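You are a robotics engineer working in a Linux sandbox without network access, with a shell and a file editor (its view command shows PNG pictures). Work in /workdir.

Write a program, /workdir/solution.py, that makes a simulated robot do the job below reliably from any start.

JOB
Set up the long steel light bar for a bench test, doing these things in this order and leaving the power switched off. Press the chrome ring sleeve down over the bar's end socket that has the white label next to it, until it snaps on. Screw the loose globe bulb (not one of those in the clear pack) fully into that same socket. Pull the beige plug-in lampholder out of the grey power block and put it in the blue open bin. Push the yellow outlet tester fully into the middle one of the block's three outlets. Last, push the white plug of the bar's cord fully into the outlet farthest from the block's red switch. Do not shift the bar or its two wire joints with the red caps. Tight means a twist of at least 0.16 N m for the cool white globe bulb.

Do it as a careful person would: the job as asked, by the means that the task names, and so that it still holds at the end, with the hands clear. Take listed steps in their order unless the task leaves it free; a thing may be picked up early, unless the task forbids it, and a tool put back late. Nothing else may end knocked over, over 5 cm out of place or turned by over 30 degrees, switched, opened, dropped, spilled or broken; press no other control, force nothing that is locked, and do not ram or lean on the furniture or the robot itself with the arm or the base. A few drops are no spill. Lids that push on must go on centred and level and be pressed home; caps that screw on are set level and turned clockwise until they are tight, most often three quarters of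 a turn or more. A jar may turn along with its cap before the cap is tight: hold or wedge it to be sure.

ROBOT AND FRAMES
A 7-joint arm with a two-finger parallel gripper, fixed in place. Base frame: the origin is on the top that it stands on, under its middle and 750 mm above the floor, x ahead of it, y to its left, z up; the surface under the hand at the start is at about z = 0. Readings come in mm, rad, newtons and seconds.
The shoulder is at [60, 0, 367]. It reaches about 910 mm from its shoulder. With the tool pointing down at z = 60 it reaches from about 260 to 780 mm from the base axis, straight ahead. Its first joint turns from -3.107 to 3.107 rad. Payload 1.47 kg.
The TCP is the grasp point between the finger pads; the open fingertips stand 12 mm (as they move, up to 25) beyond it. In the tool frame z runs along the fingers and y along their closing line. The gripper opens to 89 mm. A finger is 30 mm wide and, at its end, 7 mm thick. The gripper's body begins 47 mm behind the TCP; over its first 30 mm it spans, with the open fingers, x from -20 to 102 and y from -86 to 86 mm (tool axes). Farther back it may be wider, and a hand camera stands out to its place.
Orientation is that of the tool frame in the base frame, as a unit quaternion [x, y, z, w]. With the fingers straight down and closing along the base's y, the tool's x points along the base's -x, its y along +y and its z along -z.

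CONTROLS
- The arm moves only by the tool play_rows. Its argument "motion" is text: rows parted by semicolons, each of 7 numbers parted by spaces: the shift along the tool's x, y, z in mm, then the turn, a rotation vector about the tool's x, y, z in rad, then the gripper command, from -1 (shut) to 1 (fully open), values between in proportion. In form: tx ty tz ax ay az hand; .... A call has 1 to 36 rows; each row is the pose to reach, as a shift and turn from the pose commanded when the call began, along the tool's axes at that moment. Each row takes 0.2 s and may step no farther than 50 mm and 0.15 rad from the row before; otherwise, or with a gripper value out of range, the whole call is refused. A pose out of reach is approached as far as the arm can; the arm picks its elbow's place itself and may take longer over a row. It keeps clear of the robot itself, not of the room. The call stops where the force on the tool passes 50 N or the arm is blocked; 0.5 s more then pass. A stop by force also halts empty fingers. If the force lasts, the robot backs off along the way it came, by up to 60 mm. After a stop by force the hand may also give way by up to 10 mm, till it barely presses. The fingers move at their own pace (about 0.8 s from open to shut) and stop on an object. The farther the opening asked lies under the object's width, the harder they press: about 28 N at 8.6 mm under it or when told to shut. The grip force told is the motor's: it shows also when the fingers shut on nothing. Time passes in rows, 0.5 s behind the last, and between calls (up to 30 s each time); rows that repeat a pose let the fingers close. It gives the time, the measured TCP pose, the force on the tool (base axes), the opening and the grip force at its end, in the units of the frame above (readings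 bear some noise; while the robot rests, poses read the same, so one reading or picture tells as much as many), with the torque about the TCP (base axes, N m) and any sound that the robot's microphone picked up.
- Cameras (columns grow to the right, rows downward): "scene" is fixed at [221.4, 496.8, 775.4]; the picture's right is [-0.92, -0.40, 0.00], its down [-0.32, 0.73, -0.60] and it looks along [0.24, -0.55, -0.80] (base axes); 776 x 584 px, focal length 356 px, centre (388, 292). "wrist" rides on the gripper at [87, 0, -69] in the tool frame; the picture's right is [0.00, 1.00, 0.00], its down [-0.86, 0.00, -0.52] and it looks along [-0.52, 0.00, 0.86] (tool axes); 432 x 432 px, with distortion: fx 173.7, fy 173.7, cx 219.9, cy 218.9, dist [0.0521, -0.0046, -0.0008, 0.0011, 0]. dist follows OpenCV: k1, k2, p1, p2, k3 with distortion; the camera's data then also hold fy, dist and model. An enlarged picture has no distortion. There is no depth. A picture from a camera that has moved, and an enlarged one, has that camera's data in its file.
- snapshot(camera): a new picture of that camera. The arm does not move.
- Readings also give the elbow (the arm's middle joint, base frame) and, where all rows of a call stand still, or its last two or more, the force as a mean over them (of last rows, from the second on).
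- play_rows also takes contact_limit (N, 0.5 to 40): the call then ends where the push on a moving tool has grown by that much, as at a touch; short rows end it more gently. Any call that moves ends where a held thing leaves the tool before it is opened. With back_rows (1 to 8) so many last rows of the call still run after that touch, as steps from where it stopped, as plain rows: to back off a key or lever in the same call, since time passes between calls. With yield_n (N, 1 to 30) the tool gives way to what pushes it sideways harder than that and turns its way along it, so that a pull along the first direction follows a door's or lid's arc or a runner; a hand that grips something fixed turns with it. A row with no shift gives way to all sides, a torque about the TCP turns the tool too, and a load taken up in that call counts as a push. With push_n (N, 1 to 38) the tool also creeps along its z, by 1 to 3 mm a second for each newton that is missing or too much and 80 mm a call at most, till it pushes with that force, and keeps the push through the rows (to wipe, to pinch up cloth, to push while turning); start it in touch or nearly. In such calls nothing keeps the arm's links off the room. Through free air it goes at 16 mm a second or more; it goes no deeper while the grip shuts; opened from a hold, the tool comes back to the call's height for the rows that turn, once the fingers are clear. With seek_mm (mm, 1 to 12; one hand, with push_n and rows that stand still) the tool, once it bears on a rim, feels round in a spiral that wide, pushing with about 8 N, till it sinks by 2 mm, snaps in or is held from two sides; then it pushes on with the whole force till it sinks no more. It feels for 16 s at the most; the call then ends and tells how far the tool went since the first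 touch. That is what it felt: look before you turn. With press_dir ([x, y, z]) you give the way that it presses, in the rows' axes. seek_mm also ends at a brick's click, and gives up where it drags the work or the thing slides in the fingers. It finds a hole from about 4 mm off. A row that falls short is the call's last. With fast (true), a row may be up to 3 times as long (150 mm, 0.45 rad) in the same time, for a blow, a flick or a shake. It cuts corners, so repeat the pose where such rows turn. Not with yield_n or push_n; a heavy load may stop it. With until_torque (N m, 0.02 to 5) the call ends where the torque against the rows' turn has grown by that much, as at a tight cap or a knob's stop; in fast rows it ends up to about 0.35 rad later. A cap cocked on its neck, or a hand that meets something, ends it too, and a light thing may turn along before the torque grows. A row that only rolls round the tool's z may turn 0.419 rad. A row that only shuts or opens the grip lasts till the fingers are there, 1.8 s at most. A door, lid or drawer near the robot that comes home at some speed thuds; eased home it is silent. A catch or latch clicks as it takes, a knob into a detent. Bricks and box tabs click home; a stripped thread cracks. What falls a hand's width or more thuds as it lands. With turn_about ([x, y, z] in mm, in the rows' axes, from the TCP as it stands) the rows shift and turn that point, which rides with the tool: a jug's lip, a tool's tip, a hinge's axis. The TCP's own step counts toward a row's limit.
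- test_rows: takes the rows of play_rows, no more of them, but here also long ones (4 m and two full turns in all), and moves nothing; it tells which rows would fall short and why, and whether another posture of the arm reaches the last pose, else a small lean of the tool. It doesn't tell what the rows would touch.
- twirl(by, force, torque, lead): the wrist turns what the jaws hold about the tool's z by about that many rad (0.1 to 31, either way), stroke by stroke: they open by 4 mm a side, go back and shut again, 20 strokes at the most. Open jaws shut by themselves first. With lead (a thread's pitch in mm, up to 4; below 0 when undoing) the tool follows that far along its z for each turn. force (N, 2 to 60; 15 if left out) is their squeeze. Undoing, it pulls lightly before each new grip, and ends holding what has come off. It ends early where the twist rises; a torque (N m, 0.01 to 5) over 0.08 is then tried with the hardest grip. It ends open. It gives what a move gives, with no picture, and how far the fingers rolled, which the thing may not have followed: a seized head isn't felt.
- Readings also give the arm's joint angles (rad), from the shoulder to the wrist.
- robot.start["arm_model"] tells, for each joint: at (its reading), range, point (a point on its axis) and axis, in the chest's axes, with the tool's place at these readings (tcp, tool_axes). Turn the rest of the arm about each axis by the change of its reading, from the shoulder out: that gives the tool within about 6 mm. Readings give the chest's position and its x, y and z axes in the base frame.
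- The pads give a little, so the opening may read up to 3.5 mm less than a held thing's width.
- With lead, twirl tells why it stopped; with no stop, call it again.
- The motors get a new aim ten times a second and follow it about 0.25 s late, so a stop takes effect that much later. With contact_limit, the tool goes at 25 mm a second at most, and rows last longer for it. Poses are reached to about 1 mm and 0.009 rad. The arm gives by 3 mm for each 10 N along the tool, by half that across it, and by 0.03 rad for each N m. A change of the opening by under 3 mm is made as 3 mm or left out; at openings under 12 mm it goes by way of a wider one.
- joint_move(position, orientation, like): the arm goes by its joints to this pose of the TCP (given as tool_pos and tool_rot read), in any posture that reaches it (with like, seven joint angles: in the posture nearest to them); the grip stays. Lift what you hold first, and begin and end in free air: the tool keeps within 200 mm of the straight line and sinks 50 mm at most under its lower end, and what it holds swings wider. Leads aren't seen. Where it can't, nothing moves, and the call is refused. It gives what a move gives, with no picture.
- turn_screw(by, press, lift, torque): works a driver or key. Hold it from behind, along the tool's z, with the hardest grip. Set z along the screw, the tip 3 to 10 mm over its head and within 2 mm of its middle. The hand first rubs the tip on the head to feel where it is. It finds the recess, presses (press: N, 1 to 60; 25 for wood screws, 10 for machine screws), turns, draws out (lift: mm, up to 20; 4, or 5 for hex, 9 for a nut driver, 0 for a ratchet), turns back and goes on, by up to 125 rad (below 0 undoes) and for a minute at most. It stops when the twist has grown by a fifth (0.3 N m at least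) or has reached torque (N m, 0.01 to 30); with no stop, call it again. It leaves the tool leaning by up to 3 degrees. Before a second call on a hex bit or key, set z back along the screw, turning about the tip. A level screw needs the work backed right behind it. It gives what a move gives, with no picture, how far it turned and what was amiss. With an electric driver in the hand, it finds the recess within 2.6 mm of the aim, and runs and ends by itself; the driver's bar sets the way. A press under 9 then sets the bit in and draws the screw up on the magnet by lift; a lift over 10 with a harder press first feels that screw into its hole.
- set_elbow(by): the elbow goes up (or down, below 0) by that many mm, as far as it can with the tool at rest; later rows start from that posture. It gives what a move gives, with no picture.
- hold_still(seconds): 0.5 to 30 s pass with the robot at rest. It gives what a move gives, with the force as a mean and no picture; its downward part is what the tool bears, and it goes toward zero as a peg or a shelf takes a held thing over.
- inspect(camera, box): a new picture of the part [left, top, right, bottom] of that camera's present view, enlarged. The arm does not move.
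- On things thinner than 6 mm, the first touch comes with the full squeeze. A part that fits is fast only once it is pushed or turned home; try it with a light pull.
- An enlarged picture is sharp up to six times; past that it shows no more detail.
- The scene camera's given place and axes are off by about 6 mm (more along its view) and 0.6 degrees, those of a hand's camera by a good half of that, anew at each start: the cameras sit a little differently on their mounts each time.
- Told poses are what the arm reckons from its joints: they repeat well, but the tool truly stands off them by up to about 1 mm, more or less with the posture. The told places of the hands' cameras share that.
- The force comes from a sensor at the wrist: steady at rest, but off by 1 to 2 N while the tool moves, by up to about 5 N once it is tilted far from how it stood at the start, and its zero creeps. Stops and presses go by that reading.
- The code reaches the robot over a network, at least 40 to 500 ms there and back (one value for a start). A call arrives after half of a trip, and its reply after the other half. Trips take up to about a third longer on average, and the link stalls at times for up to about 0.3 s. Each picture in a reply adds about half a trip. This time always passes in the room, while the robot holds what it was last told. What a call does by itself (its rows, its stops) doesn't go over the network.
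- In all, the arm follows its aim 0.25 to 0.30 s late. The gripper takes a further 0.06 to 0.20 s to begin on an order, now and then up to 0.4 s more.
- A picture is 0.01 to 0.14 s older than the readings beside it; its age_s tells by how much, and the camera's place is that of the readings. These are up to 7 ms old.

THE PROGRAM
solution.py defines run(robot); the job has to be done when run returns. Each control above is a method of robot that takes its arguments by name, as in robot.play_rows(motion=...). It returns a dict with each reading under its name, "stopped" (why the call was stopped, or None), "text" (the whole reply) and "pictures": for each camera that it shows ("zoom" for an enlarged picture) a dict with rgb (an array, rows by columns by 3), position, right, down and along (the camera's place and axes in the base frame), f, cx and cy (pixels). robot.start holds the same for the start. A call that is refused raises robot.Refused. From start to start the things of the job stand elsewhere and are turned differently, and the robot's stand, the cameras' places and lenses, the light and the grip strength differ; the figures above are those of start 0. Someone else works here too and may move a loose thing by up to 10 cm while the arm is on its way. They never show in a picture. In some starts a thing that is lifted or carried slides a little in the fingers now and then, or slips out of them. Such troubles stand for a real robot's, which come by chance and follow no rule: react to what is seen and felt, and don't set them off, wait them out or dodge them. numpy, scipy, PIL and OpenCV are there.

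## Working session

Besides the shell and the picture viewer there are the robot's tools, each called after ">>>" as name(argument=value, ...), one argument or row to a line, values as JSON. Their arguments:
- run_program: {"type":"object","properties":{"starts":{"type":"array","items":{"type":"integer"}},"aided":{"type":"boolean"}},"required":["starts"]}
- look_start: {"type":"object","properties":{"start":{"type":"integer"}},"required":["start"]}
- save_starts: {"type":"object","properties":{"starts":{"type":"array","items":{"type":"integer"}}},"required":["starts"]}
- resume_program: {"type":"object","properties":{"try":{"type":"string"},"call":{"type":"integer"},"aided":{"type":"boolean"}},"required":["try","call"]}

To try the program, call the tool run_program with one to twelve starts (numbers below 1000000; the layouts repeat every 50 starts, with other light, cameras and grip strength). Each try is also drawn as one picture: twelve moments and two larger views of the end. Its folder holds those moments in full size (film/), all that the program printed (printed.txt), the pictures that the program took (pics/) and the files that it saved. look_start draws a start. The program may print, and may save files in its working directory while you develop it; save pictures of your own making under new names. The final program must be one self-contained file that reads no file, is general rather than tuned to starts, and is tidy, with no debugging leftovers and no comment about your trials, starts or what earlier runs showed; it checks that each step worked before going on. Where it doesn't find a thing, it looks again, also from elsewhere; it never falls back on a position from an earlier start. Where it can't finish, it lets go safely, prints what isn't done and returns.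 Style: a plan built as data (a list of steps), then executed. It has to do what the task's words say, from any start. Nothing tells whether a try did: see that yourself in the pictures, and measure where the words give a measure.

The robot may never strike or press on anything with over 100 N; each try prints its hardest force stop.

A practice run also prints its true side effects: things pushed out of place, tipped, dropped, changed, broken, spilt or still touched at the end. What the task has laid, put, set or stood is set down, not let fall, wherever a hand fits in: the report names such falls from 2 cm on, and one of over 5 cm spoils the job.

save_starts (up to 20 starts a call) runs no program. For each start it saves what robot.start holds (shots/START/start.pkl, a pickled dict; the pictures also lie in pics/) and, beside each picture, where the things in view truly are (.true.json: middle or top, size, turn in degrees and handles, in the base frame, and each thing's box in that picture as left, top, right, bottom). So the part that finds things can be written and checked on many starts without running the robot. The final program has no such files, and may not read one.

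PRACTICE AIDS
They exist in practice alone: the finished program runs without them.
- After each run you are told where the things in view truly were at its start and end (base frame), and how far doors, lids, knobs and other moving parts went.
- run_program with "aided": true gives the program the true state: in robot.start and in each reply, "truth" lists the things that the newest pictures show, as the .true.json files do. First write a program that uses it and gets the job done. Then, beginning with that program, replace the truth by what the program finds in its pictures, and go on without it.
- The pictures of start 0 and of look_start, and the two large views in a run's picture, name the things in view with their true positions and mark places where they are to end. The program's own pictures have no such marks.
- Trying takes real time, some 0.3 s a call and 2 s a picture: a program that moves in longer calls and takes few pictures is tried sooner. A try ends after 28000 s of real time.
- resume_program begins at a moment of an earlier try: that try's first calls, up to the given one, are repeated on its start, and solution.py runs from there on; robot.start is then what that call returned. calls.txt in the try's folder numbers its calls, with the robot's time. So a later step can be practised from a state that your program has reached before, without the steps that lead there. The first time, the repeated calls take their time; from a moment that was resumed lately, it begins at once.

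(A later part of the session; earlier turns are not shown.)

```bash
cd /workdir && cat src/6_job*
```

```text
# ---------------------------------------------------------------- the job

def tester_hold(angle, tips, roll=0.0, side=-1, penalty=0.0):
    """A hold of the tester; rolled by a quarter turn, it goes across its thinner way."""
    width = 27 if 45 < roll % 180 < 135 else 31
    return flat_hold(angle, side, tips, width, width + 22, roll, penalty)


def moving_holds(angle, tips, roll=0.0):
    """Holds of the tester from above, tilted by more or less."""
    return [tester_hold(angle + tilt, tips, roll + lean, side, abs(tilt) / 15 + abs(lean) / 4)
            for tilt in (0, 15, -15, 30, -30) for side in (1, -1) for lean in (0, 15, -15)]


def tight_holds(pose, axis):
    """Holds from above, across one of its axes, for a tester that has fallen in among other things."""
    width, across, holds = (71, 31, 27)[axis], pose.R[:, axis], []
    middle = pose(TESTER.spot * (axis > 0))
    if abs(across[2]) < 0.7:
        for side, tilt, aside in grid((1, -1), (0, 20, -20), (0, 10, -10) + (20, -20, 28, -28) * (axis > 0)):
            R = axes_from(side * across, np.cross(side * across, -UP))[:, [0, 2, 1]] * (1, 1, -1)
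            tool = Pose(middle + aside * R[:, 0], turn(across, tilt) @ R).backed(tip_length(width))
            holds.append(Hold(pose.inverse() @ tool, width, width + 8, 0.0, abs(tilt) / 20 + abs(aside) / 10))
    return holds


def plug_hold(side, pitch, roll):
    """A hold of the plug from above. Where it leans aside, the lower finger keeps close to the plug, off the cord."""
    height = abs(roll) / 7 + abs(pitch) / 4 - 5
    hold = flat_hold(pitch - 90, side, (0, height), 23, 31, roll, abs(roll) / 8 + abs(pitch) / 15 + (side < 0))
    return hold._replace(pose=hold.pose.moved((0, roll / 5, 0)))


def in_outlet(y, front, facing):
    """The pose, in the block's frame, of a thing whose point `front` is pushed home onto an outlet."""
    return Pose((0, y, 0), axes_from(np.array([facing, 0.0, 0.0]), -UP)) @ Pose(-np.array(front))


SLEEVE_HOLDS = round_holds(11, 49.5, 66, tilts=(0, 10, 20, 30))
BULB_HOLDS = round_holds(5, 76.5, FULL_OPENING, squeeze=70)
LAMPHOLDER_HOLDS = round_holds(-11, 35, 52, tilts=(0, 10, -10, 20, -20, 30, -30))
BULB_PITCH = 3.6
BULB_LEAST_TURN = 6.0       # rad; its thread is about twice as long
BULB_TWIST = 0.26           # N m; well over what counts as tight

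# What goes into an outlet has to be taken aslant, and the tester from lying label down. For each way
# that such a thing may lie: the holds that bring it on, how it then lies (None: it is ready to
# go in), and holds that only move it to where the arm can reach those.
TESTER_TURNS = {
    LABEL_DOWN: ([tester_hold(29, (-4, -1.5))], None, moving_holds(-90, (-12, -3), 180)),
    ON_ITS_END: ([tester_hold(123, (-16, -1.5))], LABEL_DOWN, moving_holds(180, (-16, 0))),
    LEANING_BACK: ([tester_hold(133, (-14, -1.5))], LABEL_DOWN, moving_holds(195, (-16, 0))),
    LEANING_OVER: ([tester_hold(118, (-16, -1.5))], LABEL_DOWN, moving_holds(165, (-16, 0))),
    **{rest: ([tester_hold(-147, (-16, 1.5), roll)], ON_ITS_END, moving_holds(-90, (-12, -3), roll))
       for rest, roll in ((LABEL_UP, 0), (ON_ONE_SIDE, -90), (ON_OTHER_SIDE, 90))},
}
PLUG_FROM_ABOVE = [plug_hold(*choice)
                   for choice in grid((1, -1), (0, 12, -12, 24, -24), (0, 7, -7, 14, -14, 19, -19))]
PLUG_ASLANT = flat_hold(-31, 1, (4.5, 9.5), 23, 34)
PLUG_TURNS = {PLUG.rests[0]: ([PLUG_ASLANT], None, PLUG_FROM_ABOVE)}

# seat: its pose when home, in the block's frame; lead: from where it is brought there; prongs: their length;
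# back: how far its back lies behind its origin; opening: that of the fingers as they come down on its back.
Insert = namedtuple("Insert", "thing turns seat lead prongs back opening")
TESTER_INSERT = Insert(TESTER, TESTER_TURNS, in_outlet(0, (17.5, 0, -2.5), -1), (0, 0, HOVER), 18.5, 36, 0)
PLUG_INSERT = Insert(PLUG, PLUG_TURNS, in_outlet(OUTLET_PITCH, (9, 0, 0), 1), (110, 190, 35), 16, 25, 30)
OUTLET_TRIES = [(-0.6, 0.3), (3, 0), (-4, 0), (-1, 1.5), (1.5, -1.5), (-2, -1)]     # where to begin feeling for it

# The cord runs round the red caps and under their wires, so it has to be drawn out low and from slack.
# The crossing is given as (x, y, heading) in the bar's frame, the places to park from the table under the block.
PLUG_CROSSING = [(-148, 123, 34), (-80, 91, 74), (10, 81, 84), (90, 80, 70), (165, 72, 58)]
PLUG_PARKS = [(230, 340), (200, 315), (250, 375), (165, 290), (200, 400)]
PLUG_LIFT = 25.0
CORD_WIDTH = 4.9


class Job(Bench):
    """The steps of the job. Each raises Trouble unless it has seen or felt that it worked."""

    def __init__(self, robot):
        super().__init__(robot)
        self.blows = 0          # pushes made on the sleeve
        self.screwed = 0.0      # rad that the bulb has been turned by

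    # Getting to know the bench

    def survey(self):
        """Finds the block and the bar from high above."""
        views = []
        self.room.put("things", Pose(), (150, -900, 0), (900, 900, 130))
        self.room.put("shelf", Pose(), (400, -900, 640), (900, 250, 900))
        self.arm.line(self.arm.pose.raised(min(0.0, 260 - self.arm.pose.p[2])))
        sweep = [-50, 10, 65] if azimuth_of(self.arm.pose.p) < 10 else [65, 10, -50]
        for azimuth in [*sweep, 90, 40, -20, -80]:
            try:
                self.overlook(azimuth)
            except OutOfReach:
                continue
            views.append(self.eye.wide())
            if len(views) >= 3 and (block := search_block(views)).score > 0.35:
                self.set_block(block.pose)
                if (bar := search_bar(views, self.on_bench)).score > 0.25:
                    self.set_bar(bar.pose)
                    return self.room.put("things", self.floor, (90, -420, 0), (320, 720, 100))
        raise Trouble("the power block and the light bar are not both to be found")

    def set_block(self, pose):
        self.block, self.floor = pose, standing(*pose.p[:2], 0, pose.yaw)
        for name, solid in FURNITURE.items():
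            self.room.put(name, self.floor, *solid)
        self.note(LAMPHOLDER, LAMPHOLDER.rests[0].moved(self.floor([0, -OUTLET_PITCH, 0])))

    def set_bar(self, pose):
        self.bar = pose
        self.room.put("bar", pose, (-53, -23.5, -RIM_HEIGHT), (53, 460, 20 - RIM_HEIGHT))
        self.room.put("socket", pose, (-8, -8, -RIM_HEIGHT), (8, 8, -10), 10)
        self.room.put("other sockets", pose, (-10, 137, -RIM_HEIGHT), (10, 440, -10), 10)

    def by_bar(self, x, y, height=0.0):
        """A point given in the bar's frame, at a height over the table."""
        return self.bar([x, y, height - RIM_HEIGHT])

    def learn_mount(self):
        """Looks at the two free outlets from five sides, which fixes their place and the camera's mount."""
        middle, views, poses = self.block([0, OUTLET_PITCH / 2, 0]), [], []
        for distance, slant, swing in (260, 20, 0), (190, 30, 70), (170, 10, 0), (190, 30, -70), (260, 35, 130):
            try:
                self.look_at(middle, distance, slant, swing)
            except OutOfReach:
                continue
            view = self.eye.zoom(middle, 60)
            match = fit(OUTLETS, [view], poses[-1] if poses else self.block, (12, 12, 2, 0, 0, 2), 1.5)[0]
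            if match.score > 0.4:
                views.append(view), poses.append(match.pose)
        if len(views) < 3:
            raise Trouble("the outlets are not clearly seen")
        self.eye.mount, block = calibrate(OUTLETS, views, poses, BLOCK_TOP)
        self.set_block(block)

    def find_loose_things(self):
        """Finds what stands about, so that the hand can go low round it."""
        self.find(BIN, self.floor([200, -30, 0]))
        self.find(TESTER, self.floor([100, 150, 0]))
        self.find(BULB, self.by_bar(120, -120))
        self.room.remove("things")

    def find_socket(self):
        """The exact place of the labelled socket, from close above."""
        self.look_at(self.bar.p, 190)
        match = fit(SOCKET, [self.eye.zoom(self.bar.p, 45)], self.bar, (15, 15, 0, 0, 0, 0), 1.5)[0]
        if match.score < 0.3:
            raise Trouble("the socket is not clearly seen")
        self.set_bar(match.pose)

    def fetch(self, thing, holds, near, then=lambda grasp: []):
        """Finds a thing and takes hold of it, following it if it is moved meanwhile."""
        for _ in range(4):
            self.find(thing, near)
            try:
                return self.pick(thing, holds, then)
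            except Moved as trouble:
                print(f"Looking again: {trouble}.")
                across = self.hold.pose.R[:, 1]
                holds = [hold._replace(penalty=hold.penalty + abs(hold.pose.R[:, 1] @ across)) for hold in holds]
        raise Trouble(f"the {thing.name} could not be taken")

    # The sleeve and the bulb

    def press_sleeve(self):
        arm = self.arm
        if self.stands_in(SLEEVE, Pose(self.bar.p + 2.5 * UP)):
            self.pick(SLEEVE, SLEEVE_HOLDS)
            self.lift()
        elif not self.load:
            self.find_socket()
            self.fetch(SLEEVE, SLEEVE_HOLDS, self.bar.p)
            self.lift()
        seat = self.carry([(0, pose) for pose in turned(Pose(self.bar.p + 2.5 * UP))], skip=["socket", "bar"])
        self.line_up(seat, 26)
        arm.listen()
        self.sink_into(seat, 1.5)
        if not arm.heard("snap"):
            # The snap takes more force than the fingers can keep up, so the push is a brisk one.
            (run_up, follow), over = (50, 24) if self.blows else (16, 20), arm.pose
            self.blows += 1
            arm.line(over.raised(run_up), stride=10)
            self.check_hold()
            arm.nudge(-(run_up + follow) * UP, fast=run_up + follow > 50)
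            arm.line(over.raised(arm.pose.p[2] - over.p[2]), stride=10)     # undoes the bar's creep under the load
        if not arm.heard("snap"):
            raise BadHold("the sleeve did not snap on")
        self.let_go()
        self.note(SLEEVE, seat)

    def set_bulb(self):
        if self.stands_in(BULB, Pose(self.bar.p + 40 * UP)):
            return
        if not self.load:
            self.find_socket()
            self.fetch(BULB, BULB_HOLDS, self.bar.p)
            self.lift()
        seat = self.carry([(0, pose) for pose in turned(Pose(self.bar.p + 44.5 * UP))])
        self.line_up(seat, 25)
        self.sink_into(seat, 2)
        self.arm.nudge(-UP)
        self.screw(min(2.5, 2.7 - self.arm.q[6]), 0.2, until_torque=0.1)
        self.let_go()

    def tighten_bulb(self):
        arm, backed_off = self.arm, False
        self.note(BULB, Pose(np.r_[self.bar.p[:2], self.places[BULB.name].p[2]]))
        grasps = turned(Pose(self.places[BULB.name].p + 5 * UP, pointing_down(0)))
        arm.grip(FULL_OPENING)
        grasp = arm.approach([(0, [taking(grasp)], grasp) for grasp in grasps], FULL_OPENING, [BULB.name])
        arm.line(grasp, stride=10, touch=5)
        for _ in range(12):
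            if self.stroke(3.6) < BULB_TWIST:
                continue
            if self.screwed > BULB_LEAST_TURN or backed_off:
                break
            backed_off = True       # tight so soon, it sits askew on the thread
            for _ in range(2):
                self.stroke(-max(0.5, min(3.6, self.screwed + 0.5)))
        else:
            raise Trouble("the bulb does not get tight")
        self.room.put(BULB.name, self.places[BULB.name], *BULB.bulk[:2], 46)    # the least push would shift the bar
        arm.line(arm.pose.raised(100), stride=25)

    def stroke(self, angle):
        """Takes a new grip on the bulb and turns it by so many rad, or till it is tight; gives the twist."""
        arm, bulb = self.arm, self.places[BULB.name]
        self.roll(-1.8 * np.sign(angle) - arm.q[6], 0.4)
        arm.settle(Pose(bulb.p + 5 * UP, pointing_down(arm.pose.yaw)))
        if arm.grip(70) < 73:
            raise Trouble("the bulb is not in the socket")
        idle, before = arm.moment[2], self.screwed
        if angle > 0:
            arm.nudge(-0.8 * UP)
            stopped = self.screw(angle, 0.12, until_torque=0.1)
            while stopped and arm.q[6] < 2.8 and abs(arm.moment[2] - idle) < BULB_TWIST:
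                self.screw(0.05, 0.05)
        else:
            self.screw(angle, 0.12)
        self.note(BULB, bulb.raised((before - self.screwed) * BULB_PITCH / (2 * np.pi)))
        twist = abs(arm.moment[2] - idle)
        arm.grip(FULL_OPENING)
        return twist

    def roll(self, angle, stride, lead=0.0, **options):
        """Turns the tool about its own axis by so many rad, going down a thread of this lead."""
        angles = np.linspace(0, angle, int(abs(angle) / stride - 1e-6) + 2)[1:]
        return self.arm.play([(0, 0, a * lead / (2 * np.pi), 0, 0, a) for a in angles], **options)

    def screw(self, angle, stride, **options):
        """Turns the bulb down its thread; tells whether that was stopped."""
        before = self.arm.q[6]
        stopped = self.roll(angle, stride, BULB_PITCH, **options)
        self.screwed += self.arm.q[6] - before
        return stopped

    # The lampholder

    def bin_lampholder(self):
        arm = self.arm
        place = self.find(BIN, self.floor([200, -30, 0]))
        if not self.load:
            self.pull_lampholder()
        tools = [(abs(aside) / 20, Pose(place.p - 25 * UP, pointing_down(place.yaw + flip + aside)))
                 for flip in (0, 180) for aside in (0, 15, -15)]
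        seat = self.carry([(cost, tool @ self.held) for cost, tool in tools], skip=[BIN.name])
        if self.eye.zoom(place.p, 115).share_within(BLUE, place(grid((-60, 60), (-88, 88), (-75, 0)))) < 0.86:
            raise Trouble("the bin has moved")
        arm.line(self.tool_for(seat).raised(20), stride=10, touch=4)
        if self.touch_down(seat, beyond=20) > 20:
            raise Trouble("the lampholder met the bin's rim")
        self.let_go()

    def pull_lampholder(self):
        arm, place = self.arm, self.places[LAMPHOLDER.name]
        self.pick(LAMPHOLDER, LAMPHOLDER_HOLDS)
        arm.listen()
        arm.line(arm.pose.raised(40), stride=20)
        if not arm.heard("pop"):
            self.let_go()
            self.note(LAMPHOLDER, place)
            raise Trouble("the lampholder did not come out")
        self.lift(40)

    # The tester and the plug

    def plug_in(self, insert):
        seat = self.block @ insert.seat
        if not self.stands_in(insert.thing, seat):
            if not self.load:
                self.make_ready(insert)
            self.carry([(0, seat.raised(insert.prongs - 6))], skip=["block", TESTER.name],
                       lead=self.block.R @ insert.lead)
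            self.start_in_outlet(insert)
        self.press_home(insert)

    def make_ready(self, insert):
        """Takes and lays down a thing till it can be lifted in the hold from which it goes in."""
        thing = insert.thing
        for _ in range(9):
            rest = rest_of(thing, self.find(thing, self.floor([150, 250, 0])))
            try:
                goal = self.take_up(insert, rest)
            except Moved as trouble:
                print(f"Looking again: {trouble}.")
                continue
            self.lift(PLUG_LIFT if thing is PLUG else HOVER)
            if goal is None:
                return
            self.lay(goal, insert.turns[goal][0])
        raise Trouble(f"the {thing.name} could not be taken in the right hold")

    def take_up(self, insert, rest):
        """Takes a thing in the most useful hold that is within reach; gives the rest to lay it in next."""
        thing, (holds, goal, moving) = insert.thing, insert.turns[rest]
        choices = [(holds, goal, []), (moving, rest, [])]
        if thing is TESTER:
            choices += [(tight_holds(self.places[thing.name], axis), rest, ["pen"]) for axis in (1, 2, 0)]
        for holds, goal, skip in choices:
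            if holds:
                with suppress(OutOfReach):
                    self.pick(thing, holds, skip=skip)
                    return goal
        raise OutOfReach(f"the {thing.name} is out of the fingers' reach")

    def start_in_outlet(self, insert):
        """Puts the held thing's prongs into an outlet, far enough for it to stand there."""
        arm, seat = self.arm, self.block @ insert.seat
        self.line_up(seat, insert.prongs + 6)
        arm.listen()
        for shift in OUTLET_TRIES:
            aim = seat.moved(self.block.R[:, :2] @ shift)
            self.slide_over(aim)
            height = self.touch_down(aim, force=3, beyond=0)
            if height > insert.prongs - 4:
                touched = arm.pose.p[2]
                arm.play(np.zeros((3, 6)), push_n=10, seek_mm=4, press_dir=(-UP @ arm.pose.R).tolist())
                height += arm.pose.p[2] - touched
            if height <= insert.prongs - 4:
                arm.press(13)
                arm.add_load(-0.9)
                if self.is_caught():
                    return self.let_go()
            arm.line(self.tool_for(aim).raised(insert.prongs + 6), stride=6)
            self.check_hold()
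            self.follow_slide()
        raise BadHold(f"the {self.load.name} did not find the slots")

    def is_caught(self):
        """Whether the held thing's prongs are in the slots, which then hold it from both sides."""
        places = []
        for shift in 2.5, -5, 2.5:
            self.arm.nudge(shift * self.block.R[:, 1])
            places.append(self.arm.pose.p)
        return norm(places[1] - places[0]) < 2

    def press_home(self, insert):
        """Presses with the fingertips on the back of a thing that stands in an outlet till it snaps in."""
        arm, seat = self.arm, self.block @ insert.seat
        if not arm.heard("snap"):
            back = seat([-insert.back, 0, 0])
            clearance = self.places[insert.thing.name].p[2] - seat.p[2] + 4
            options = []
            for azimuth, tilt in grid(range(0, 360, 90), (0, 8, -8, 16, -16, 24, -24)):
                tool = Pose(back, pointing_down(self.block.yaw + azimuth, tilt)).backed(tip_length(0))
                if insert.opening == 0:
                    tool = tool.moved(15 * np.sign(tool.R[2, 0]) * tool.R[:, 0] * (tilt != 0))
                if insert.opening == 0 or azimuth % 180:
                    play = tool.moved(-15 * level(azimuth_of(tool.p)))
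                    options.append((abs(tilt) / 16, [[tool.raised(70), tool, play]], tool))
            arm.grip(insert.opening)
            tool = arm.approach(options, insert.opening, [insert.thing.name])
            arm.settle(tool.raised(70))
            arm.line(tool.raised(clearance), stride=10, touch=4)
            arm.grip(0)
            if arm.line(tool.raised(-3), stride=2, touch=3):
                arm.press(37)
                if not arm.heard("snap") and not arm.reply["stopped"]:
                    arm.add_load(0.6)
                arm.add_load(-1)
            else:
                self.forget(insert.thing)
            arm.grip(insert.opening)
            arm.line(tool.raised(70), stride=15)
        if not arm.heard("snap"):
            raise Trouble(f"the {insert.thing.name} did not snap in")
        self.note(insert.thing, seat)
        arm.listen()

    # The cord

    def lay(self, rest, next_holds=()):
        """The plug is towed to its place: its cord, if lifted, would lift the wires and their caps."""
        if self.load is not PLUG:
            return super().lay(rest, next_holds)

        def retaking(pose):
            return [taking(pose @ standing(0, 0, yaw=spring) @ PLUG_ASLANT.pose) for spring in (0, -10, -20)]

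        def towing(pose):
            round_bulb = self.by_bar(160, -20, PLUG_LIFT) + self.tool_for(pose).p - pose.p * (1, 1, 0)
            beside_bar = self.bar.local(arm.pose.p)[1] > 0
            return curve(arm.pose, [round_bulb] * int(beside_bar), self.tool_for(pose).raised(PLUG_LIFT))

        arm = self.arm
        parks = [(i / 3 + abs(aside) / 40, self.floor @ standing(x, y, yaw=90 + aside) @ rest)
                 for i, (x, y) in enumerate(PLUG_PARKS) for aside in (0, 10, -10, 20, -20, 40, -40)]
        parks = [(cost + self.wear(pose), pose) for cost, pose in parks]
        try:
            options = [(cost, [[arm.pose, *towing(pose), *leaving(self.tool_for(pose))[1:]], *retaking(pose)], pose)
                       for cost, pose in parks]
            pose = arm.choose(options, self.hold.opening)[0]
            self.tow(towing(pose))
        except OutOfReach:
            pose = self.carry(parks, retaking)
        self.set_down(pose)

    def cross_bar(self):
        """Takes the plug low over the bar, to the side from which the cord can be drawn out."""
        @lru_cache(maxsize=None)
        def passing(x, y, heading):
            tools = [self.arm.leant(self.by_bar(x, y + aside, 33), pointing_down(self.bar.yaw + heading))
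                     for aside in range(0, 21, 4)]
            return max(tools, key=lambda tool: min(self.arm.hand_gap(tool, 31, [PLUG.name]), 7))

        def crossing(grasp):
            flip = 180 * (grasp.R[:, 0] @ self.places[PLUG.name].R[:, 0] < 0)
            ahead = [stop for stop in PLUG_CROSSING[:-1] if stop[0] > self.bar.local(grasp.p)[0] + 20]
            return [passing(x, y, heading + flip) for x, y, heading in [*ahead, PLUG_CROSSING[-1]]]

        if not self.load:
            self.fetch(PLUG, PLUG_FROM_ABOVE, self.by_bar(-195, 135), crossing)
            self.lift(PLUG_LIFT)
        self.tow(crossing(self.arm.pose))
        carried = self.arm.pose @ self.held
        self.set_down(Pose(np.r_[carried.p[:2], PLUG.rests[0].p[2]], carried.R))

    def pay_out(self, far):
        """Carries cord out beyond the red caps till its loop lies at y = far, so that the plug draws on slack."""
        reached, carried = 0.0, False
        for _ in range(5):
            before, reached = reached, self.loop_end()
            lack = far - reached
            if lack < 18 or carried and reached < before + 8:       # far enough, or as far as it will go
                return
            middle = self.by_bar(-245, 115)
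            self.look_at(middle, 280, slant=0)
            view, options = self.eye.zoom(middle, 140), []
            for y in range(40, 215, 25):
                guess = Pose(self.by_bar(-255, y), self.bar.R)
                strand = fit(CORD, [view], guess, (110, 0, 0, 0, 0, 50), 2, axes=self.bar.R)[0]
                if strand.score > 0.42 and self.room.gap_to("stand", strand.pose.p) > 25:
                    options += self.cord_ways(strand.pose, min(90 + 1.3 * lack, 230))
            carried = self.carry_cord(*self.arm.approach(options, 36))
        raise Trouble("the cord does not stay out")

    def loop_end(self):
        """How far along the bar the cord's loop reaches."""
        middle = self.by_bar(-145, 320)
        self.look_at(middle, 280, slant=0)
        guess = Pose(middle, self.bar.R @ turn(UP, 90))
        strand = fit(CORD, [self.eye.zoom(middle, 140)], guess, (0, 130, 0, 0, 0, 50), 2, axes=self.bar.R)[0]
        if strand.score < 0.35:
            raise Trouble("the cord's loop is not clearly seen")
        return self.bar.local(strand.pose.p)[1]

    def cord_ways(self, strand, wanted):
        """Options for taking the cord at a place and carrying it about the wanted distance along its loop."""
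        arm, options, (x, y, _) = self.arm, [], self.bar.local(strand.p)
        for flip, end_y in grid((0, 180), (290, 270, 250, 230)):
            R = pointing_down(strand.yaw + 90 + flip)
            grasp = arm.leant(strand.p, R, R[:, 1])
            stops = [(min(x + 20, -190), (y + end_y) / 2, 88), (0.45 * x - 78, end_y, 72)]
            way = [arm.leant(self.by_bar(x, y, 32), pointing_down(self.bar.yaw + heading + flip))
                   for x, y, heading in stops]
            way.append(way[-1].raised(-24))
            cost = (abs(np.hypot(stops[1][0] - x, end_y - y) - wanted) + 290 - end_y) / 30
            options.append((cost, [[grasp.raised(80), grasp, *way, way[-1].raised(100)]], (grasp, way)))
        return options

    def carry_cord(self, grasp, way):
        """Takes the cord and lays it down at the end of a way; tells whether it stayed in the fingers."""
        arm = self.arm
        arm.grip(36)
        arm.line(grasp.raised(15), stride=20)
        arm.line(grasp.raised(-6), stride=2, touch=3)
        arm.nudge(0.7 * UP)
        arm.grip(0)
        for pose in [arm.pose.raised(20), *way]:
            if abs(arm.width - CORD_WIDTH) > 2.5 or arm.line(pose, stride=15):
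                break
        carried = arm.pose.is_like(way[-1])
        arm.grip(36)
        arm.line(arm.pose.raised(100), stride=25)
        return carried

    def draw_cord(self):
        """Draws the slack through under the wires by taking the plug halfway to the block."""
        if not self.load:
            self.fetch(PLUG, PLUG_FROM_ABOVE, self.by_bar(*PLUG_CROSSING[-1][:2]))
            self.lift(PLUG_LIFT)
        self.lay(PLUG.rests[0])

    # Ending, and getting out of trouble

    def stand_clear(self):
        self.arm.grip(60)
        self.overlook(0)

    def recover(self, afresh):
        """After trouble: brings the hand up; to begin afresh, lays down what it holds."""
        arm = self.arm
        del arm.refused[:-2]
        if not self.still_held():
            arm.line(arm.pose.raised(max(0.0, 170 - arm.pose.p[2])), stride=15)
            return
        carried = (arm.pose @ self.held).p
        low = self.load is PLUG and self.room.gap_to("block", carried) > 60
        arm.line(arm.pose.raised(max(0.0, (8 + PLUG_LIFT if low else 110) - carried[2])), stride=10)
        if self.load is TESTER or afresh and self.load is not LAMPHOLDER:
            self.lay(rest_of(self.load, self.places[self.load.name]))

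    def give_up(self):
        """Sets down what the hand holds, at worst right where it is, and lifts the hand."""
        with suppress(Trouble):
            if self.still_held():
                self.lay(rest_of(self.load, self.places[self.load.name]))
        with suppress(Trouble):
            if self.still_held():
                self.arm.line(self.arm.pose.raised(-self.arm.pose.p[2]), stride=10, touch=3)
                self.let_go()
        with suppress(Trouble):
            self.recover(False)


# needed: whether the plan has to end when the step fails.
Step = namedtuple("Step", "title action tries needed", defaults=[True])


def build_plan(job):
    return [
        Step("find the power block and the light bar", job.survey, 2),
        Step("measure the outlets", job.learn_mount, 2),
        Step("find the bin, the tester and the bulb", job.find_loose_things, 2),
        Step("press the sleeve onto the labelled socket", job.press_sleeve, 6),
        Step("set the bulb in that socket", job.set_bulb, 6),
        Step("screw the bulb tight", job.tighten_bulb, 3),
        Step("move the lampholder from the block to the bin", job.bin_lampholder, 6),
        Step("push the tester into the middle outlet", partial(job.plug_in, TESTER_INSERT), 8),
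        Step("bring the plug across the bar", job.cross_bar, 5),
        Step("pay out slack cord", partial(job.pay_out, 350), 3, needed=False),
        Step("draw the cord halfway", job.draw_cord, 5),
        Step("pay out more cord", partial(job.pay_out, 385), 3, needed=False),
        Step("push the plug into the outlet farthest from the switch", partial(job.plug_in, PLUG_INSERT), 8),
        Step("take the hand away", job.stand_clear, 2, needed=False),
    ]


def carry_out(job, step):
    """Does a step, with its further tries; tells whether it is done."""
    for attempt in range(step.tries):
        try:
            step.action()
            return True
        except Trouble as trouble:
            print(f"While trying to {step.title}: {trouble}.")
            afresh = isinstance(trouble, BadHold) or attempt % 3 == 2
        try:
            job.recover(afresh)
        except Trouble as trouble:
            print(f"While clearing up: {trouble}.")
    return False


def run(robot):
    job = Job(robot)
    plan = build_plan(job)
    for index, step in enumerate(plan):
        if not carry_out(job, step) and step.needed:
            job.give_up()
            print("Not done:", "; ".join(left.title for left in plan[index:]))
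            return
    print("The job is done.")
```

```bash
cd /workdir && cat src/2_arm* && grep -n "STEP\|PRINT\|CAPS" runs/077_start76/log.txt | tail -40
```

```text
# ---------------------------------------------------------------- the arm and the room

FULL_OPENING = 88.9
WRIST_LENGTH = 247.0        # from the TCP back to the wrist's bend
ELBOW_RANGE = 0.82, 3.06    # rad; it jams where stretched straight, and the arm meets itself where folded


def tip_length(width):
    """How far the fingertips stand beyond the TCP at this opening."""
    return np.sqrt(55 ** 2 - (width / 2 - 9) ** 2) - 30


@lru_cache(maxsize=None)
def hand_points(opening):
    """Points along the edges of the fingers, their links, the gripper's body and the camera, in the tool frame."""
    half, tip, knuckle = opening / 2, tip_length(opening), (52 + 0.39 * opening, -42 - 0.3 * opening)
    edges = [[(x, half + 7, tip), (x, half + 13, tip - 10), (x, half + 13, tip - 43)] for x in (-16, 0, 16)]
    edges += [[(x, half + 13, tip - 43), (x, *knuckle), (x, 50, -90)] for x in (-7, 7)]
    edges += [[(-33, 45, -150), (-20, 50, -48), (30, 50, -48), (37, 45, -150)], [(0, 50, -48), (0, 52, -170)],
              [(-20, 15, -48), (-57, 18, -83), (-57, 18, -120)],
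              [(30, 15, -48), (80, 21, -76), (98, 21, -65), (110, 21, -87), (90, 21, -101), (37, 15, -128)]]
    points = np.vstack([np.linspace(a, b, int(norm(np.subtract(b, a)) / 25) + 2)
                        for edge in edges for a, b in zip(edge, edge[1:])])
    return np.unique(np.vstack([points, points * (1, -1, 1)]), axis=0)


class Kinematics:
    """Joint angles to tool pose and back."""

    def __init__(self, start):
        model, chest = start["arm_model"], np.array(start["chest position"])
        self.rest = np.array(model["at"])
        self.low, self.high = np.array(model["range"]).T
        self.low[3], self.high[3] = ELBOW_RANGE
        self.points, self.axes = np.array(model["point"]) + chest, unit(model["axis"])
        self.tool = Pose(np.array(model["tcp"]) + chest, np.array(model["tool_axes"]).T)
        self.shoulder = self.points[1]

    def forward(self, q):
        """The tool's pose, and a point and the direction of each joint's axis."""
        turns = Rotation.from_rotvec(self.axes * (q - self.rest)[:, None]).as_matrix()
        R, t = np.eye(3), np.zeros(3)
        points, axes = np.empty((2, 7, 3))
        for i in range(7):
            points[i], axes[i] = R @ self.points[i] + t, R @ self.axes[i]
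            R = R @ turns[i]
            t = points[i] - R @ self.points[i]
        return Pose(t, R) @ self.tool, points, axes

    def solve(self, pose, q):
        """The posture near q that reaches the pose with the elbow up, or None."""
        for attempt in range(45):
            tool, points, axes = self.forward(q)
            miss = np.r_[(pose.p - tool.p) / 300, cv2.Rodrigues(pose.R @ tool.R.T)[0].ravel()]
            jacobian = np.vstack([np.cross(axes, tool.p - points).T / 300, axes.T])
            inverse = np.linalg.solve(jacobian @ jacobian.T + 1e-3 * np.eye(6), jacobian).T
            step = inverse @ miss
            if attempt < 25:
                ease = np.clip(q, self.low + 0.3, self.high - 0.3) - q
                ease[2] -= 0.5 * q[2]
                step += 0.8 * (ease - inverse @ jacobian @ ease)
            size = np.abs(step).max()
            if size < 0.01 and np.abs(miss).max() < 0.002:
                return q
            q = np.clip(q + step * min(1, 0.5 / max(size, 1e-9)), self.low + 0.03, self.high - 0.03)
        return None

    def place(self, q, point):
        """The posture near q, with the wrist as it is, that brings the TCP to a point."""
        q = q.copy()
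        for _ in range(8):
            tool, points, axes = self.forward(q)
            jacobian = np.cross(axes, tool.p - points).T[:, :4] / 300
            step = jacobian.T @ np.linalg.solve(jacobian @ jacobian.T + 0.01 * np.eye(3), (point - tool.p) / 300)
            q[:4] += np.clip(step, -0.3, 0.3)
            q = np.clip(q, self.low + 0.05, self.high - 0.05)
        return q

    def postures(self, pose):
        """The different postures that reach a pose."""
        wrist = pose.backed(WRIST_LENGTH).p - self.shoulder
        found = []
        if norm(wrist) > 780:
            return found
        for twist, bend in (0, 1.2), (1.3, 1.0), (-1.3, 1.0), (0, -0.6):
            seed = np.array([np.arctan2(wrist[1], wrist[0]), 0, 0, 2.1, twist, bend, 0])
            x = self.forward(seed)[0].R.T @ pose.R[:, 0]
            roll = np.arctan2(x[1], x[0])
            for seed[6] in [roll] if abs(roll) < 2.2 else [2.6, -2.6]:
                q = self.solve(pose, seed.copy())
                if q is not None and all(np.abs(q - other).max() > 0.3 for other in found):
                    found.append(q)
        return found

    def strain(self, q):
        """Grows toward the joints' ends, with a swung-out elbow and with the wrist bent backward."""
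        room = np.minimum(q - self.low, self.high - q)
        room[3] += 0.25
        return (12 * (np.maximum(0.5 - room, 0) ** 2).sum() + 0.5 * q[2] ** 2 + 0.25 * q[4] ** 2 + 0.1 * q[6] ** 2
                + 4 * np.clip(-q[5], 0, 0.6))


class Room:
    """What the arm has to keep clear of, as named boxes with rounded edges."""

    def __init__(self):
        self.solids = {}
        self.put("table", Pose(), (-2000, -2000, -100), (2000, 2000, 0))

    def put(self, name, pose, low, high, rounding=0.0):
        self.solids[name] = pose, np.array(low, float), np.array(high, float), rounding

    def remove(self, name):
        self.solids.pop(name, None)

    def gap_to(self, name, points):
        """Each point's distance from one solid."""
        return self.gaps(points, skip=set(self.solids) - {name})

    def gaps(self, points, skip=()):
        """Each point's distance from the nearest solid."""
        poses, low, high, rounding = zip(*(solid for name, solid in self.solids.items() if name not in skip))
        local = (np.atleast_2d(points) - np.array([[pose.p] for pose in poses])) @ np.array([pose.R for pose in poses])
        beyond = np.maximum(np.array(low)[:, None] - local, local - np.array(high)[:, None])
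        gaps = norm(np.maximum(beyond, 0), axis=2) + np.minimum(beyond.max(axis=2), 0)
        return (gaps - np.array(rounding)[:, None]).min(axis=0).reshape(np.shape(points)[:-1])


class Arm:
    """Plans and makes the moves, and keeps the newest readings."""

    def __init__(self, robot):
        self.robot, self.kin, self.room = robot, Kinematics(robot.start), Room()
        self.sounds, self.refused = "", []
        self.take(robot.start)
        self.aim = self.pose    # the pose last commanded
        self.opening = self.width if self.reply["finger_force"] < 5 else 0.0
        self.room.put("column", Pose(self.kin.shoulder), (0, 0, -400), (0, 0, 30), 70)
        self.room.put("stand", Pose(), (-145, -218, 0), (135, 218, 100))
        for side, y in ("left", 170), ("right", -170):
            self.room.put(f"{side} post", Pose((-105, y, 0)), (0, 0, 0), (0, 0, 950), 30)

    def take(self, reply):
        self.reply = reply
        self.pose = Pose(reply["tool_pos"], Rotation.from_quat(reply["tool_rot"]).as_matrix())
        self.q, self.width = np.array(reply["joint angles"]), reply["gripper_width"]
        self.force, self.moment = np.array(reply["contact_force"]), np.array(reply["moment"])
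        self.sounds += "".join(line for line in reply["text"].splitlines() if line.startswith("heard"))
        return reply

    # Planning

    def hand_gap(self, pose, opening, skip=()):
        """The least distance between the hand and the room; fingertips may go near the table."""
        points = hand_points(round(opening))
        gaps = self.room.gaps(pose(points), (*skip, "table"))
        wrist = self.room.gaps(pose([(0, 0, -z) for z in (160, 190, 220, WRIST_LENGTH)]), skip) - 44
        return min(gaps.min(), wrist.min(), pose(points[points[:, 2] < -35])[:, 2].min())

    def link_gap(self, q, skip=()):
        """The least distance between the forearm and the room."""
        points = self.kin.forward(q)[1]
        forearm = np.linspace(points[3], points[4], 7)
        return min(self.room.gaps(forearm[:4], (*skip, "column")).min(),
                   self.room.gaps(forearm[4:], skip).min()) - 55

    def rate(self, path, opening, skip=()):
        """The cost and the first posture of the best way to follow these poses in one go."""
        best = np.inf, None
        gap = min(self.hand_gap(pose, opening, skip) for pose in path if pose is not self.pose)
        if gap < 3:
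            return best
        for first in [self.q] if path[0] is self.pose else self.kin.postures(path[0]):
            if any(np.abs(first - q).max() < 0.15 for q in self.refused):
                continue
            q, worst, least = first, 0.0, gap
            for pose in path:
                before, q = q, self.kin.solve(pose, q)
                if q is None or np.abs(q - before).max() > 1.7:
                    break
                worst, least = max(worst, self.kin.strain(q)), min(least, self.link_gap(q, skip) + 3)
            else:
                cost = worst + max(0.0, 20 - least) / 10 + 0.02 * ((first - self.q) ** 2).sum()
                if least >= 3 and cost < best[0]:
                    best = cost, first
        return best

    def choose(self, options, opening, skip=(), good=0.5):
        """Picks among (penalty, paths, label); gives the label, its very first pose and the posture there.

        Every path of an option has to be within reach. A cost within `good` of
        the best that could still come ends the search.
        """
        best = np.inf, None
        for penalty, paths, label in sorted(options, key=lambda option: option[0]):
            if penalty + good >= best[0]:
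                break
            total, postures = penalty, []
            for path in paths:
                cost, q = self.rate(path, opening, skip)
                total += cost / len(paths)
                postures.append(q)
                if total >= best[0]:
                    break
            else:
                best = total, label, paths[0][0], postures[0]
        if best[1] is None:
            raise OutOfReach("there is no way to reach it")
        return best[1:]

    def leant(self, tips, R, axis=None):
        """The tool with its fingertips at a point, leant about an axis as far as the arm's reach calls for."""
        axis = np.cross(UP, tips - self.kin.shoulder) if axis is None else axis
        for lean in sorted(range(-60, 61, 3), key=abs):
            tool = Pose(tips, turn(axis, lean) @ R).backed(tip_length(18)).raised(15 * abs(level(lean)[1]))
            if 290 < norm(tool.backed(WRIST_LENGTH).p - self.kin.shoulder) < 680:
                break
        return tool

    def travel_gap(self, q):
        tool = self.kin.forward(q)[0]
        load = self.room.gaps(tool([(0, 0, 30)]))[0] - 35
        return min(self.hand_gap(tool, self.width), self.link_gap(q), load)

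    def is_free(self, stops):
        """Whether the joints can go straight from each of these postures to the next."""
        way = np.vstack([np.linspace(a, b, int(np.abs(b - a).max() / 0.1) + 3)[1:] for a, b in zip(stops, stops[1:])])
        ends = [(q, self.travel_gap(q) - 4) for q in (stops[0], stops[-1])]
        return all(self.travel_gap(q) >= min(25, *(gap + 15 * np.abs(q - end).max() for end, gap in ends))
                   for q in way[:-1])

    def detours(self, a, b):
        """Lists of postures by which the arm might go from a to b, the plainest first."""
        def shifted(q, height, inward=0):
            tool = self.kin.forward(q)[0]
            found = self.kin.solve(tool.moved(height * UP - inward * level(azimuth_of(tool.p))), q)
            return q - (0, height / 400, 0, 0, 0, 0, 0) if found is None else found

        def arched(height):
            start, end = (self.kin.forward(q)[0].p for q in (a, b))
            return [self.kin.place(a + share * (b - a),
                                   start + share * (end - start) + height * np.sqrt(np.sin(np.pi * share)) * UP)
                    for share in np.linspace(0, 1, 7)[1:-1]]

        def tucked(q):
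            return np.array([q[0], -0.45, 0, 2.6, 0, 1.0, q[6]])

        def swung(q, to):
            return np.r_[to[0], q[1:]]

        middle = (a + b) / 2
        if self.opening == 0 and np.abs(b - a)[:6].max() > 0.6:     # what is carried stays low and on course
            yield from map(arched, (0, 30, 60, 100, 140))
        yield []
        for height in 50, 110, 180:
            yield [shifted(middle, height)]
            yield [shifted(a, height), shifted(b, height)]
            yield arched(height)
        yield [shifted(a, -70, 130)]
        yield [tucked(middle)]
        yield [swung(a, b)]
        yield [swung(b, a)]
        yield [shifted(a, 110), tucked(middle), shifted(b, 110)]
        yield [shifted(a, 110), tucked(a), tucked(b), shifted(b, 110)]
        scatter, limits = np.random.default_rng(0).normal, (self.kin.low + 0.1, self.kin.high - 0.1)
        for height in 60, 120:
            above = shifted(a, height), shifted(b, height)
            for spread in np.linspace(0.2, 0.6, 40):
                yield [above[0], np.clip(scatter((middle + tucked(middle)) / 2, 0.4), *limits), above[1]]
                yield [np.clip(scatter(q, spread), *limits) for q in (a, b)]

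    def route(self, goal):
        """Postures that lead to the goal through free air."""
        for between in self.detours(self.q, goal):
            stops = [self.q, *between, goal]
            if self.is_free(stops):
                return stops
        raise OutOfReach("there is no free way for the arm")

    # Moving

    def approach(self, options, opening, skip=()):
        """Travels to the beginning of the best option that there is a way to, and gives its label."""
        for _ in range(5):
            label, pose, posture = self.choose(options, opening, skip)
            try:
                self.travel(pose, posture)
                return label
            except OutOfReach:
                self.refused.append(posture)
        raise OutOfReach("there is no free way for the arm")

    def travel(self, pose, goal):
        """Goes through free air to a pose, in the given posture."""
        stops = self.route(goal)
        postures = [q for a, b in zip(stops, stops[1:])
                    for q in np.linspace(a, b, int(np.abs(b - a)[:6].max() / 0.6) + 2)[1:]]
        for q in postures:
            tool = pose if q is postures[-1] else self.kin.forward(q)[0]
            quaternion = Rotation.from_matrix(tool.R).as_quat()
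            try:
                self.take(self.robot.joint_move(position=tool.p.tolist(), orientation=quaternion.tolist(),
                                                like=q.tolist()))
                self.aim = self.pose if self.reply["stopped"] else tool
            except self.robot.Refused as refusal:
                way = [self.pose, *curve(self.pose, [], tool)]
                if self.rate(way, self.width)[1] is None:
                    raise OutOfReach(f"a move was refused: {refusal}") from None
                self.line(tool, stride=25)
            if self.reply["stopped"]:
                raise Trouble(f"a move was stopped: {self.reply['stopped']}")

    def play(self, rows, **options):
        """Plays rows of a shift and a turn along the tool's axes; tells whether they were stopped."""
        hand = np.clip(2 * self.opening / FULL_OPENING - 1, -1, 1)
        motion = "; ".join(" ".join(f"{value:.5f}" for value in (*row, hand)) for row in rows)
        reply = self.take(self.robot.play_rows(motion=motion, **options))
        end = self.aim @ Pose(rows[-1][:3], Rotation.from_rotvec(rows[-1][3:]).as_matrix())
        short = "out of reach" in reply["text"]
        self.aim = self.pose if reply["stopped"] or short or "push_n" in options else end
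        if short and not reply["stopped"] and norm(self.pose.p - end.p) > 3:
            raise Trouble("the arm fell short of a pose")
        return bool(reply["stopped"])

    def line(self, pose, stride=40.0, touch=None):
        """Goes straight to a pose. With touch, a push of that size ends it; tells whether one did."""
        options = {"contact_limit": touch} if touch else {}
        while True:
            end = np.r_[self.aim.local(pose.p), turn_vector(self.aim.R.T @ pose.R)]
            if norm(end[:3]) < 0.2 and norm(end[3:]) < 0.003:
                return False
            count = int(max(norm(end[:3]) / stride, norm(end[3:]) / min(0.13, stride / 150))) + 1
            stopped = self.play(np.linspace(np.zeros(6), end, count + 1)[1:37], **options)
            if stopped or count <= 36:
                return stopped

    def is_at(self, pose):
        return norm(self.pose.p - pose.p) < 1.2 and self.pose.angle_to(pose) < 0.8

    def settle(self, pose):
        """In free air, brings the tool exactly to a pose close by."""
        for _ in range(4):
            if not self.is_at(self.aim):
                self.aim = self.pose
            if self.line(pose, stride=3, touch=5):
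                raise BadHold("the hand met something")
            if self.is_at(pose):
                return

    def grip(self, opening):
        """Sets the opening (0 shuts the fingers on what lies between them) and gives the width."""
        self.opening = opening
        self.play(np.zeros((2, 6)))
        return self.width

    def nudge(self, shift, **options):
        """One row that shifts the tool's aim; tells whether it was stopped."""
        return self.play([np.r_[shift @ self.aim.R, 0, 0, 0]], **options)

    def press(self, most):
        """Pushes straight down, ever harder, till the force is `most`.

        The arm bends aside under the load, so its aim is led the other way.
        """
        place, idle = self.pose.p.copy(), self.force[2]
        for _ in range(60):
            load, bend = self.force[2] - idle, self.aim.p - self.pose.p
            step = np.clip((most - load) / 4, 1.0, 1.5)
            aside = 0.8 * (place - self.pose.p) + step * bend / max(-bend[2], 3)
            if load >= most or self.nudge(np.r_[np.clip(aside[:2], -2, 2), -step]):
                return

    def add_load(self, share):
        """Changes the present push by a share of itself."""
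        self.nudge(share * (self.aim.p - self.pose.p))

    def listen(self):
        self.sounds = ""

    def heard(self, sound):
        """Whether this sound has come since the last listen()."""
        return sound in self.sounds
32:STEP 2 find the bin, the tester and the bulb after call 24
56:STEP 3 press the sleeve onto the labelled socket after call 37
95:PRINT While trying to press the sleeve onto the labelled socket: the sleeve did not snap on.
144:PRINT While trying to press the sleeve onto the labelled socket: the sleeve did not snap on.
190:STEP 4 set the bulb in that socket after call 151
222:STEP 5 screw the bulb tight after call 177
250:STEP 6 move the lampholder from the block to the bin after call 203
281:STEP 7 push the tester into the middle outlet after call 230
462:STEP 8 bring the plug across the bar after call 389
470:   CAPS black [1, 1] white [0, 0]
475:   CAPS black [1, 1] white [0, 0]
481:   CAPS black [1, 1] white [0, 0]
485:   CAPS black [1, 1] white [0, 0]
501:STEP 9 pay out slack cord after call 419
507:   CAPS black [1, 0] white [3, 1]
511:   CAPS black [1, 0] white [3, 1]
535:   CAPS black [1, 1] white [3, 1]
539:   CAPS black [1, 1] white [3, 1]
563:   CAPS black [1, 1] white [3, 3]
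565:STEP 10 draw the cord halfway after call 460
569:   CAPS vanit [0, 1]
573:   CAPS vanit [0, 1]
578:   CAPS vanit [0, 1]
582:   CAPS vanit [0, 1]
598:STEP 11 pay out more cord after call 484
604:   CAPS black [1, 1] white [3, 3]
608:   CAPS black [1, 1] white [3, 3]
635:   CAPS black [1, 0] white [4, 7]
639:   CAPS black [1, 0] white [4, 7]
647:PRINT While trying to pay out more cord: there is no way to reach it.
651:   CAPS black [1, 0] white [4, 7]
655:   CAPS black [1, 0] white [4, 7]
663:PRINT While trying to pay out more cord: there is no way to reach it.
667:   CAPS black [1, 0] white [4, 7]
671:   CAPS black [1, 0] white [4, 7]
679:PRINT While trying to pay out more cord: there is no way to reach it.
681:STEP 12 push the plug into the outlet farthest from the switch after call 523
755:   CAPS black [-14, -65] vanit [0, 1] white [-1, -55]
756:STEP 13 take the hand away after call 592
761:PRINT The job is done.
```

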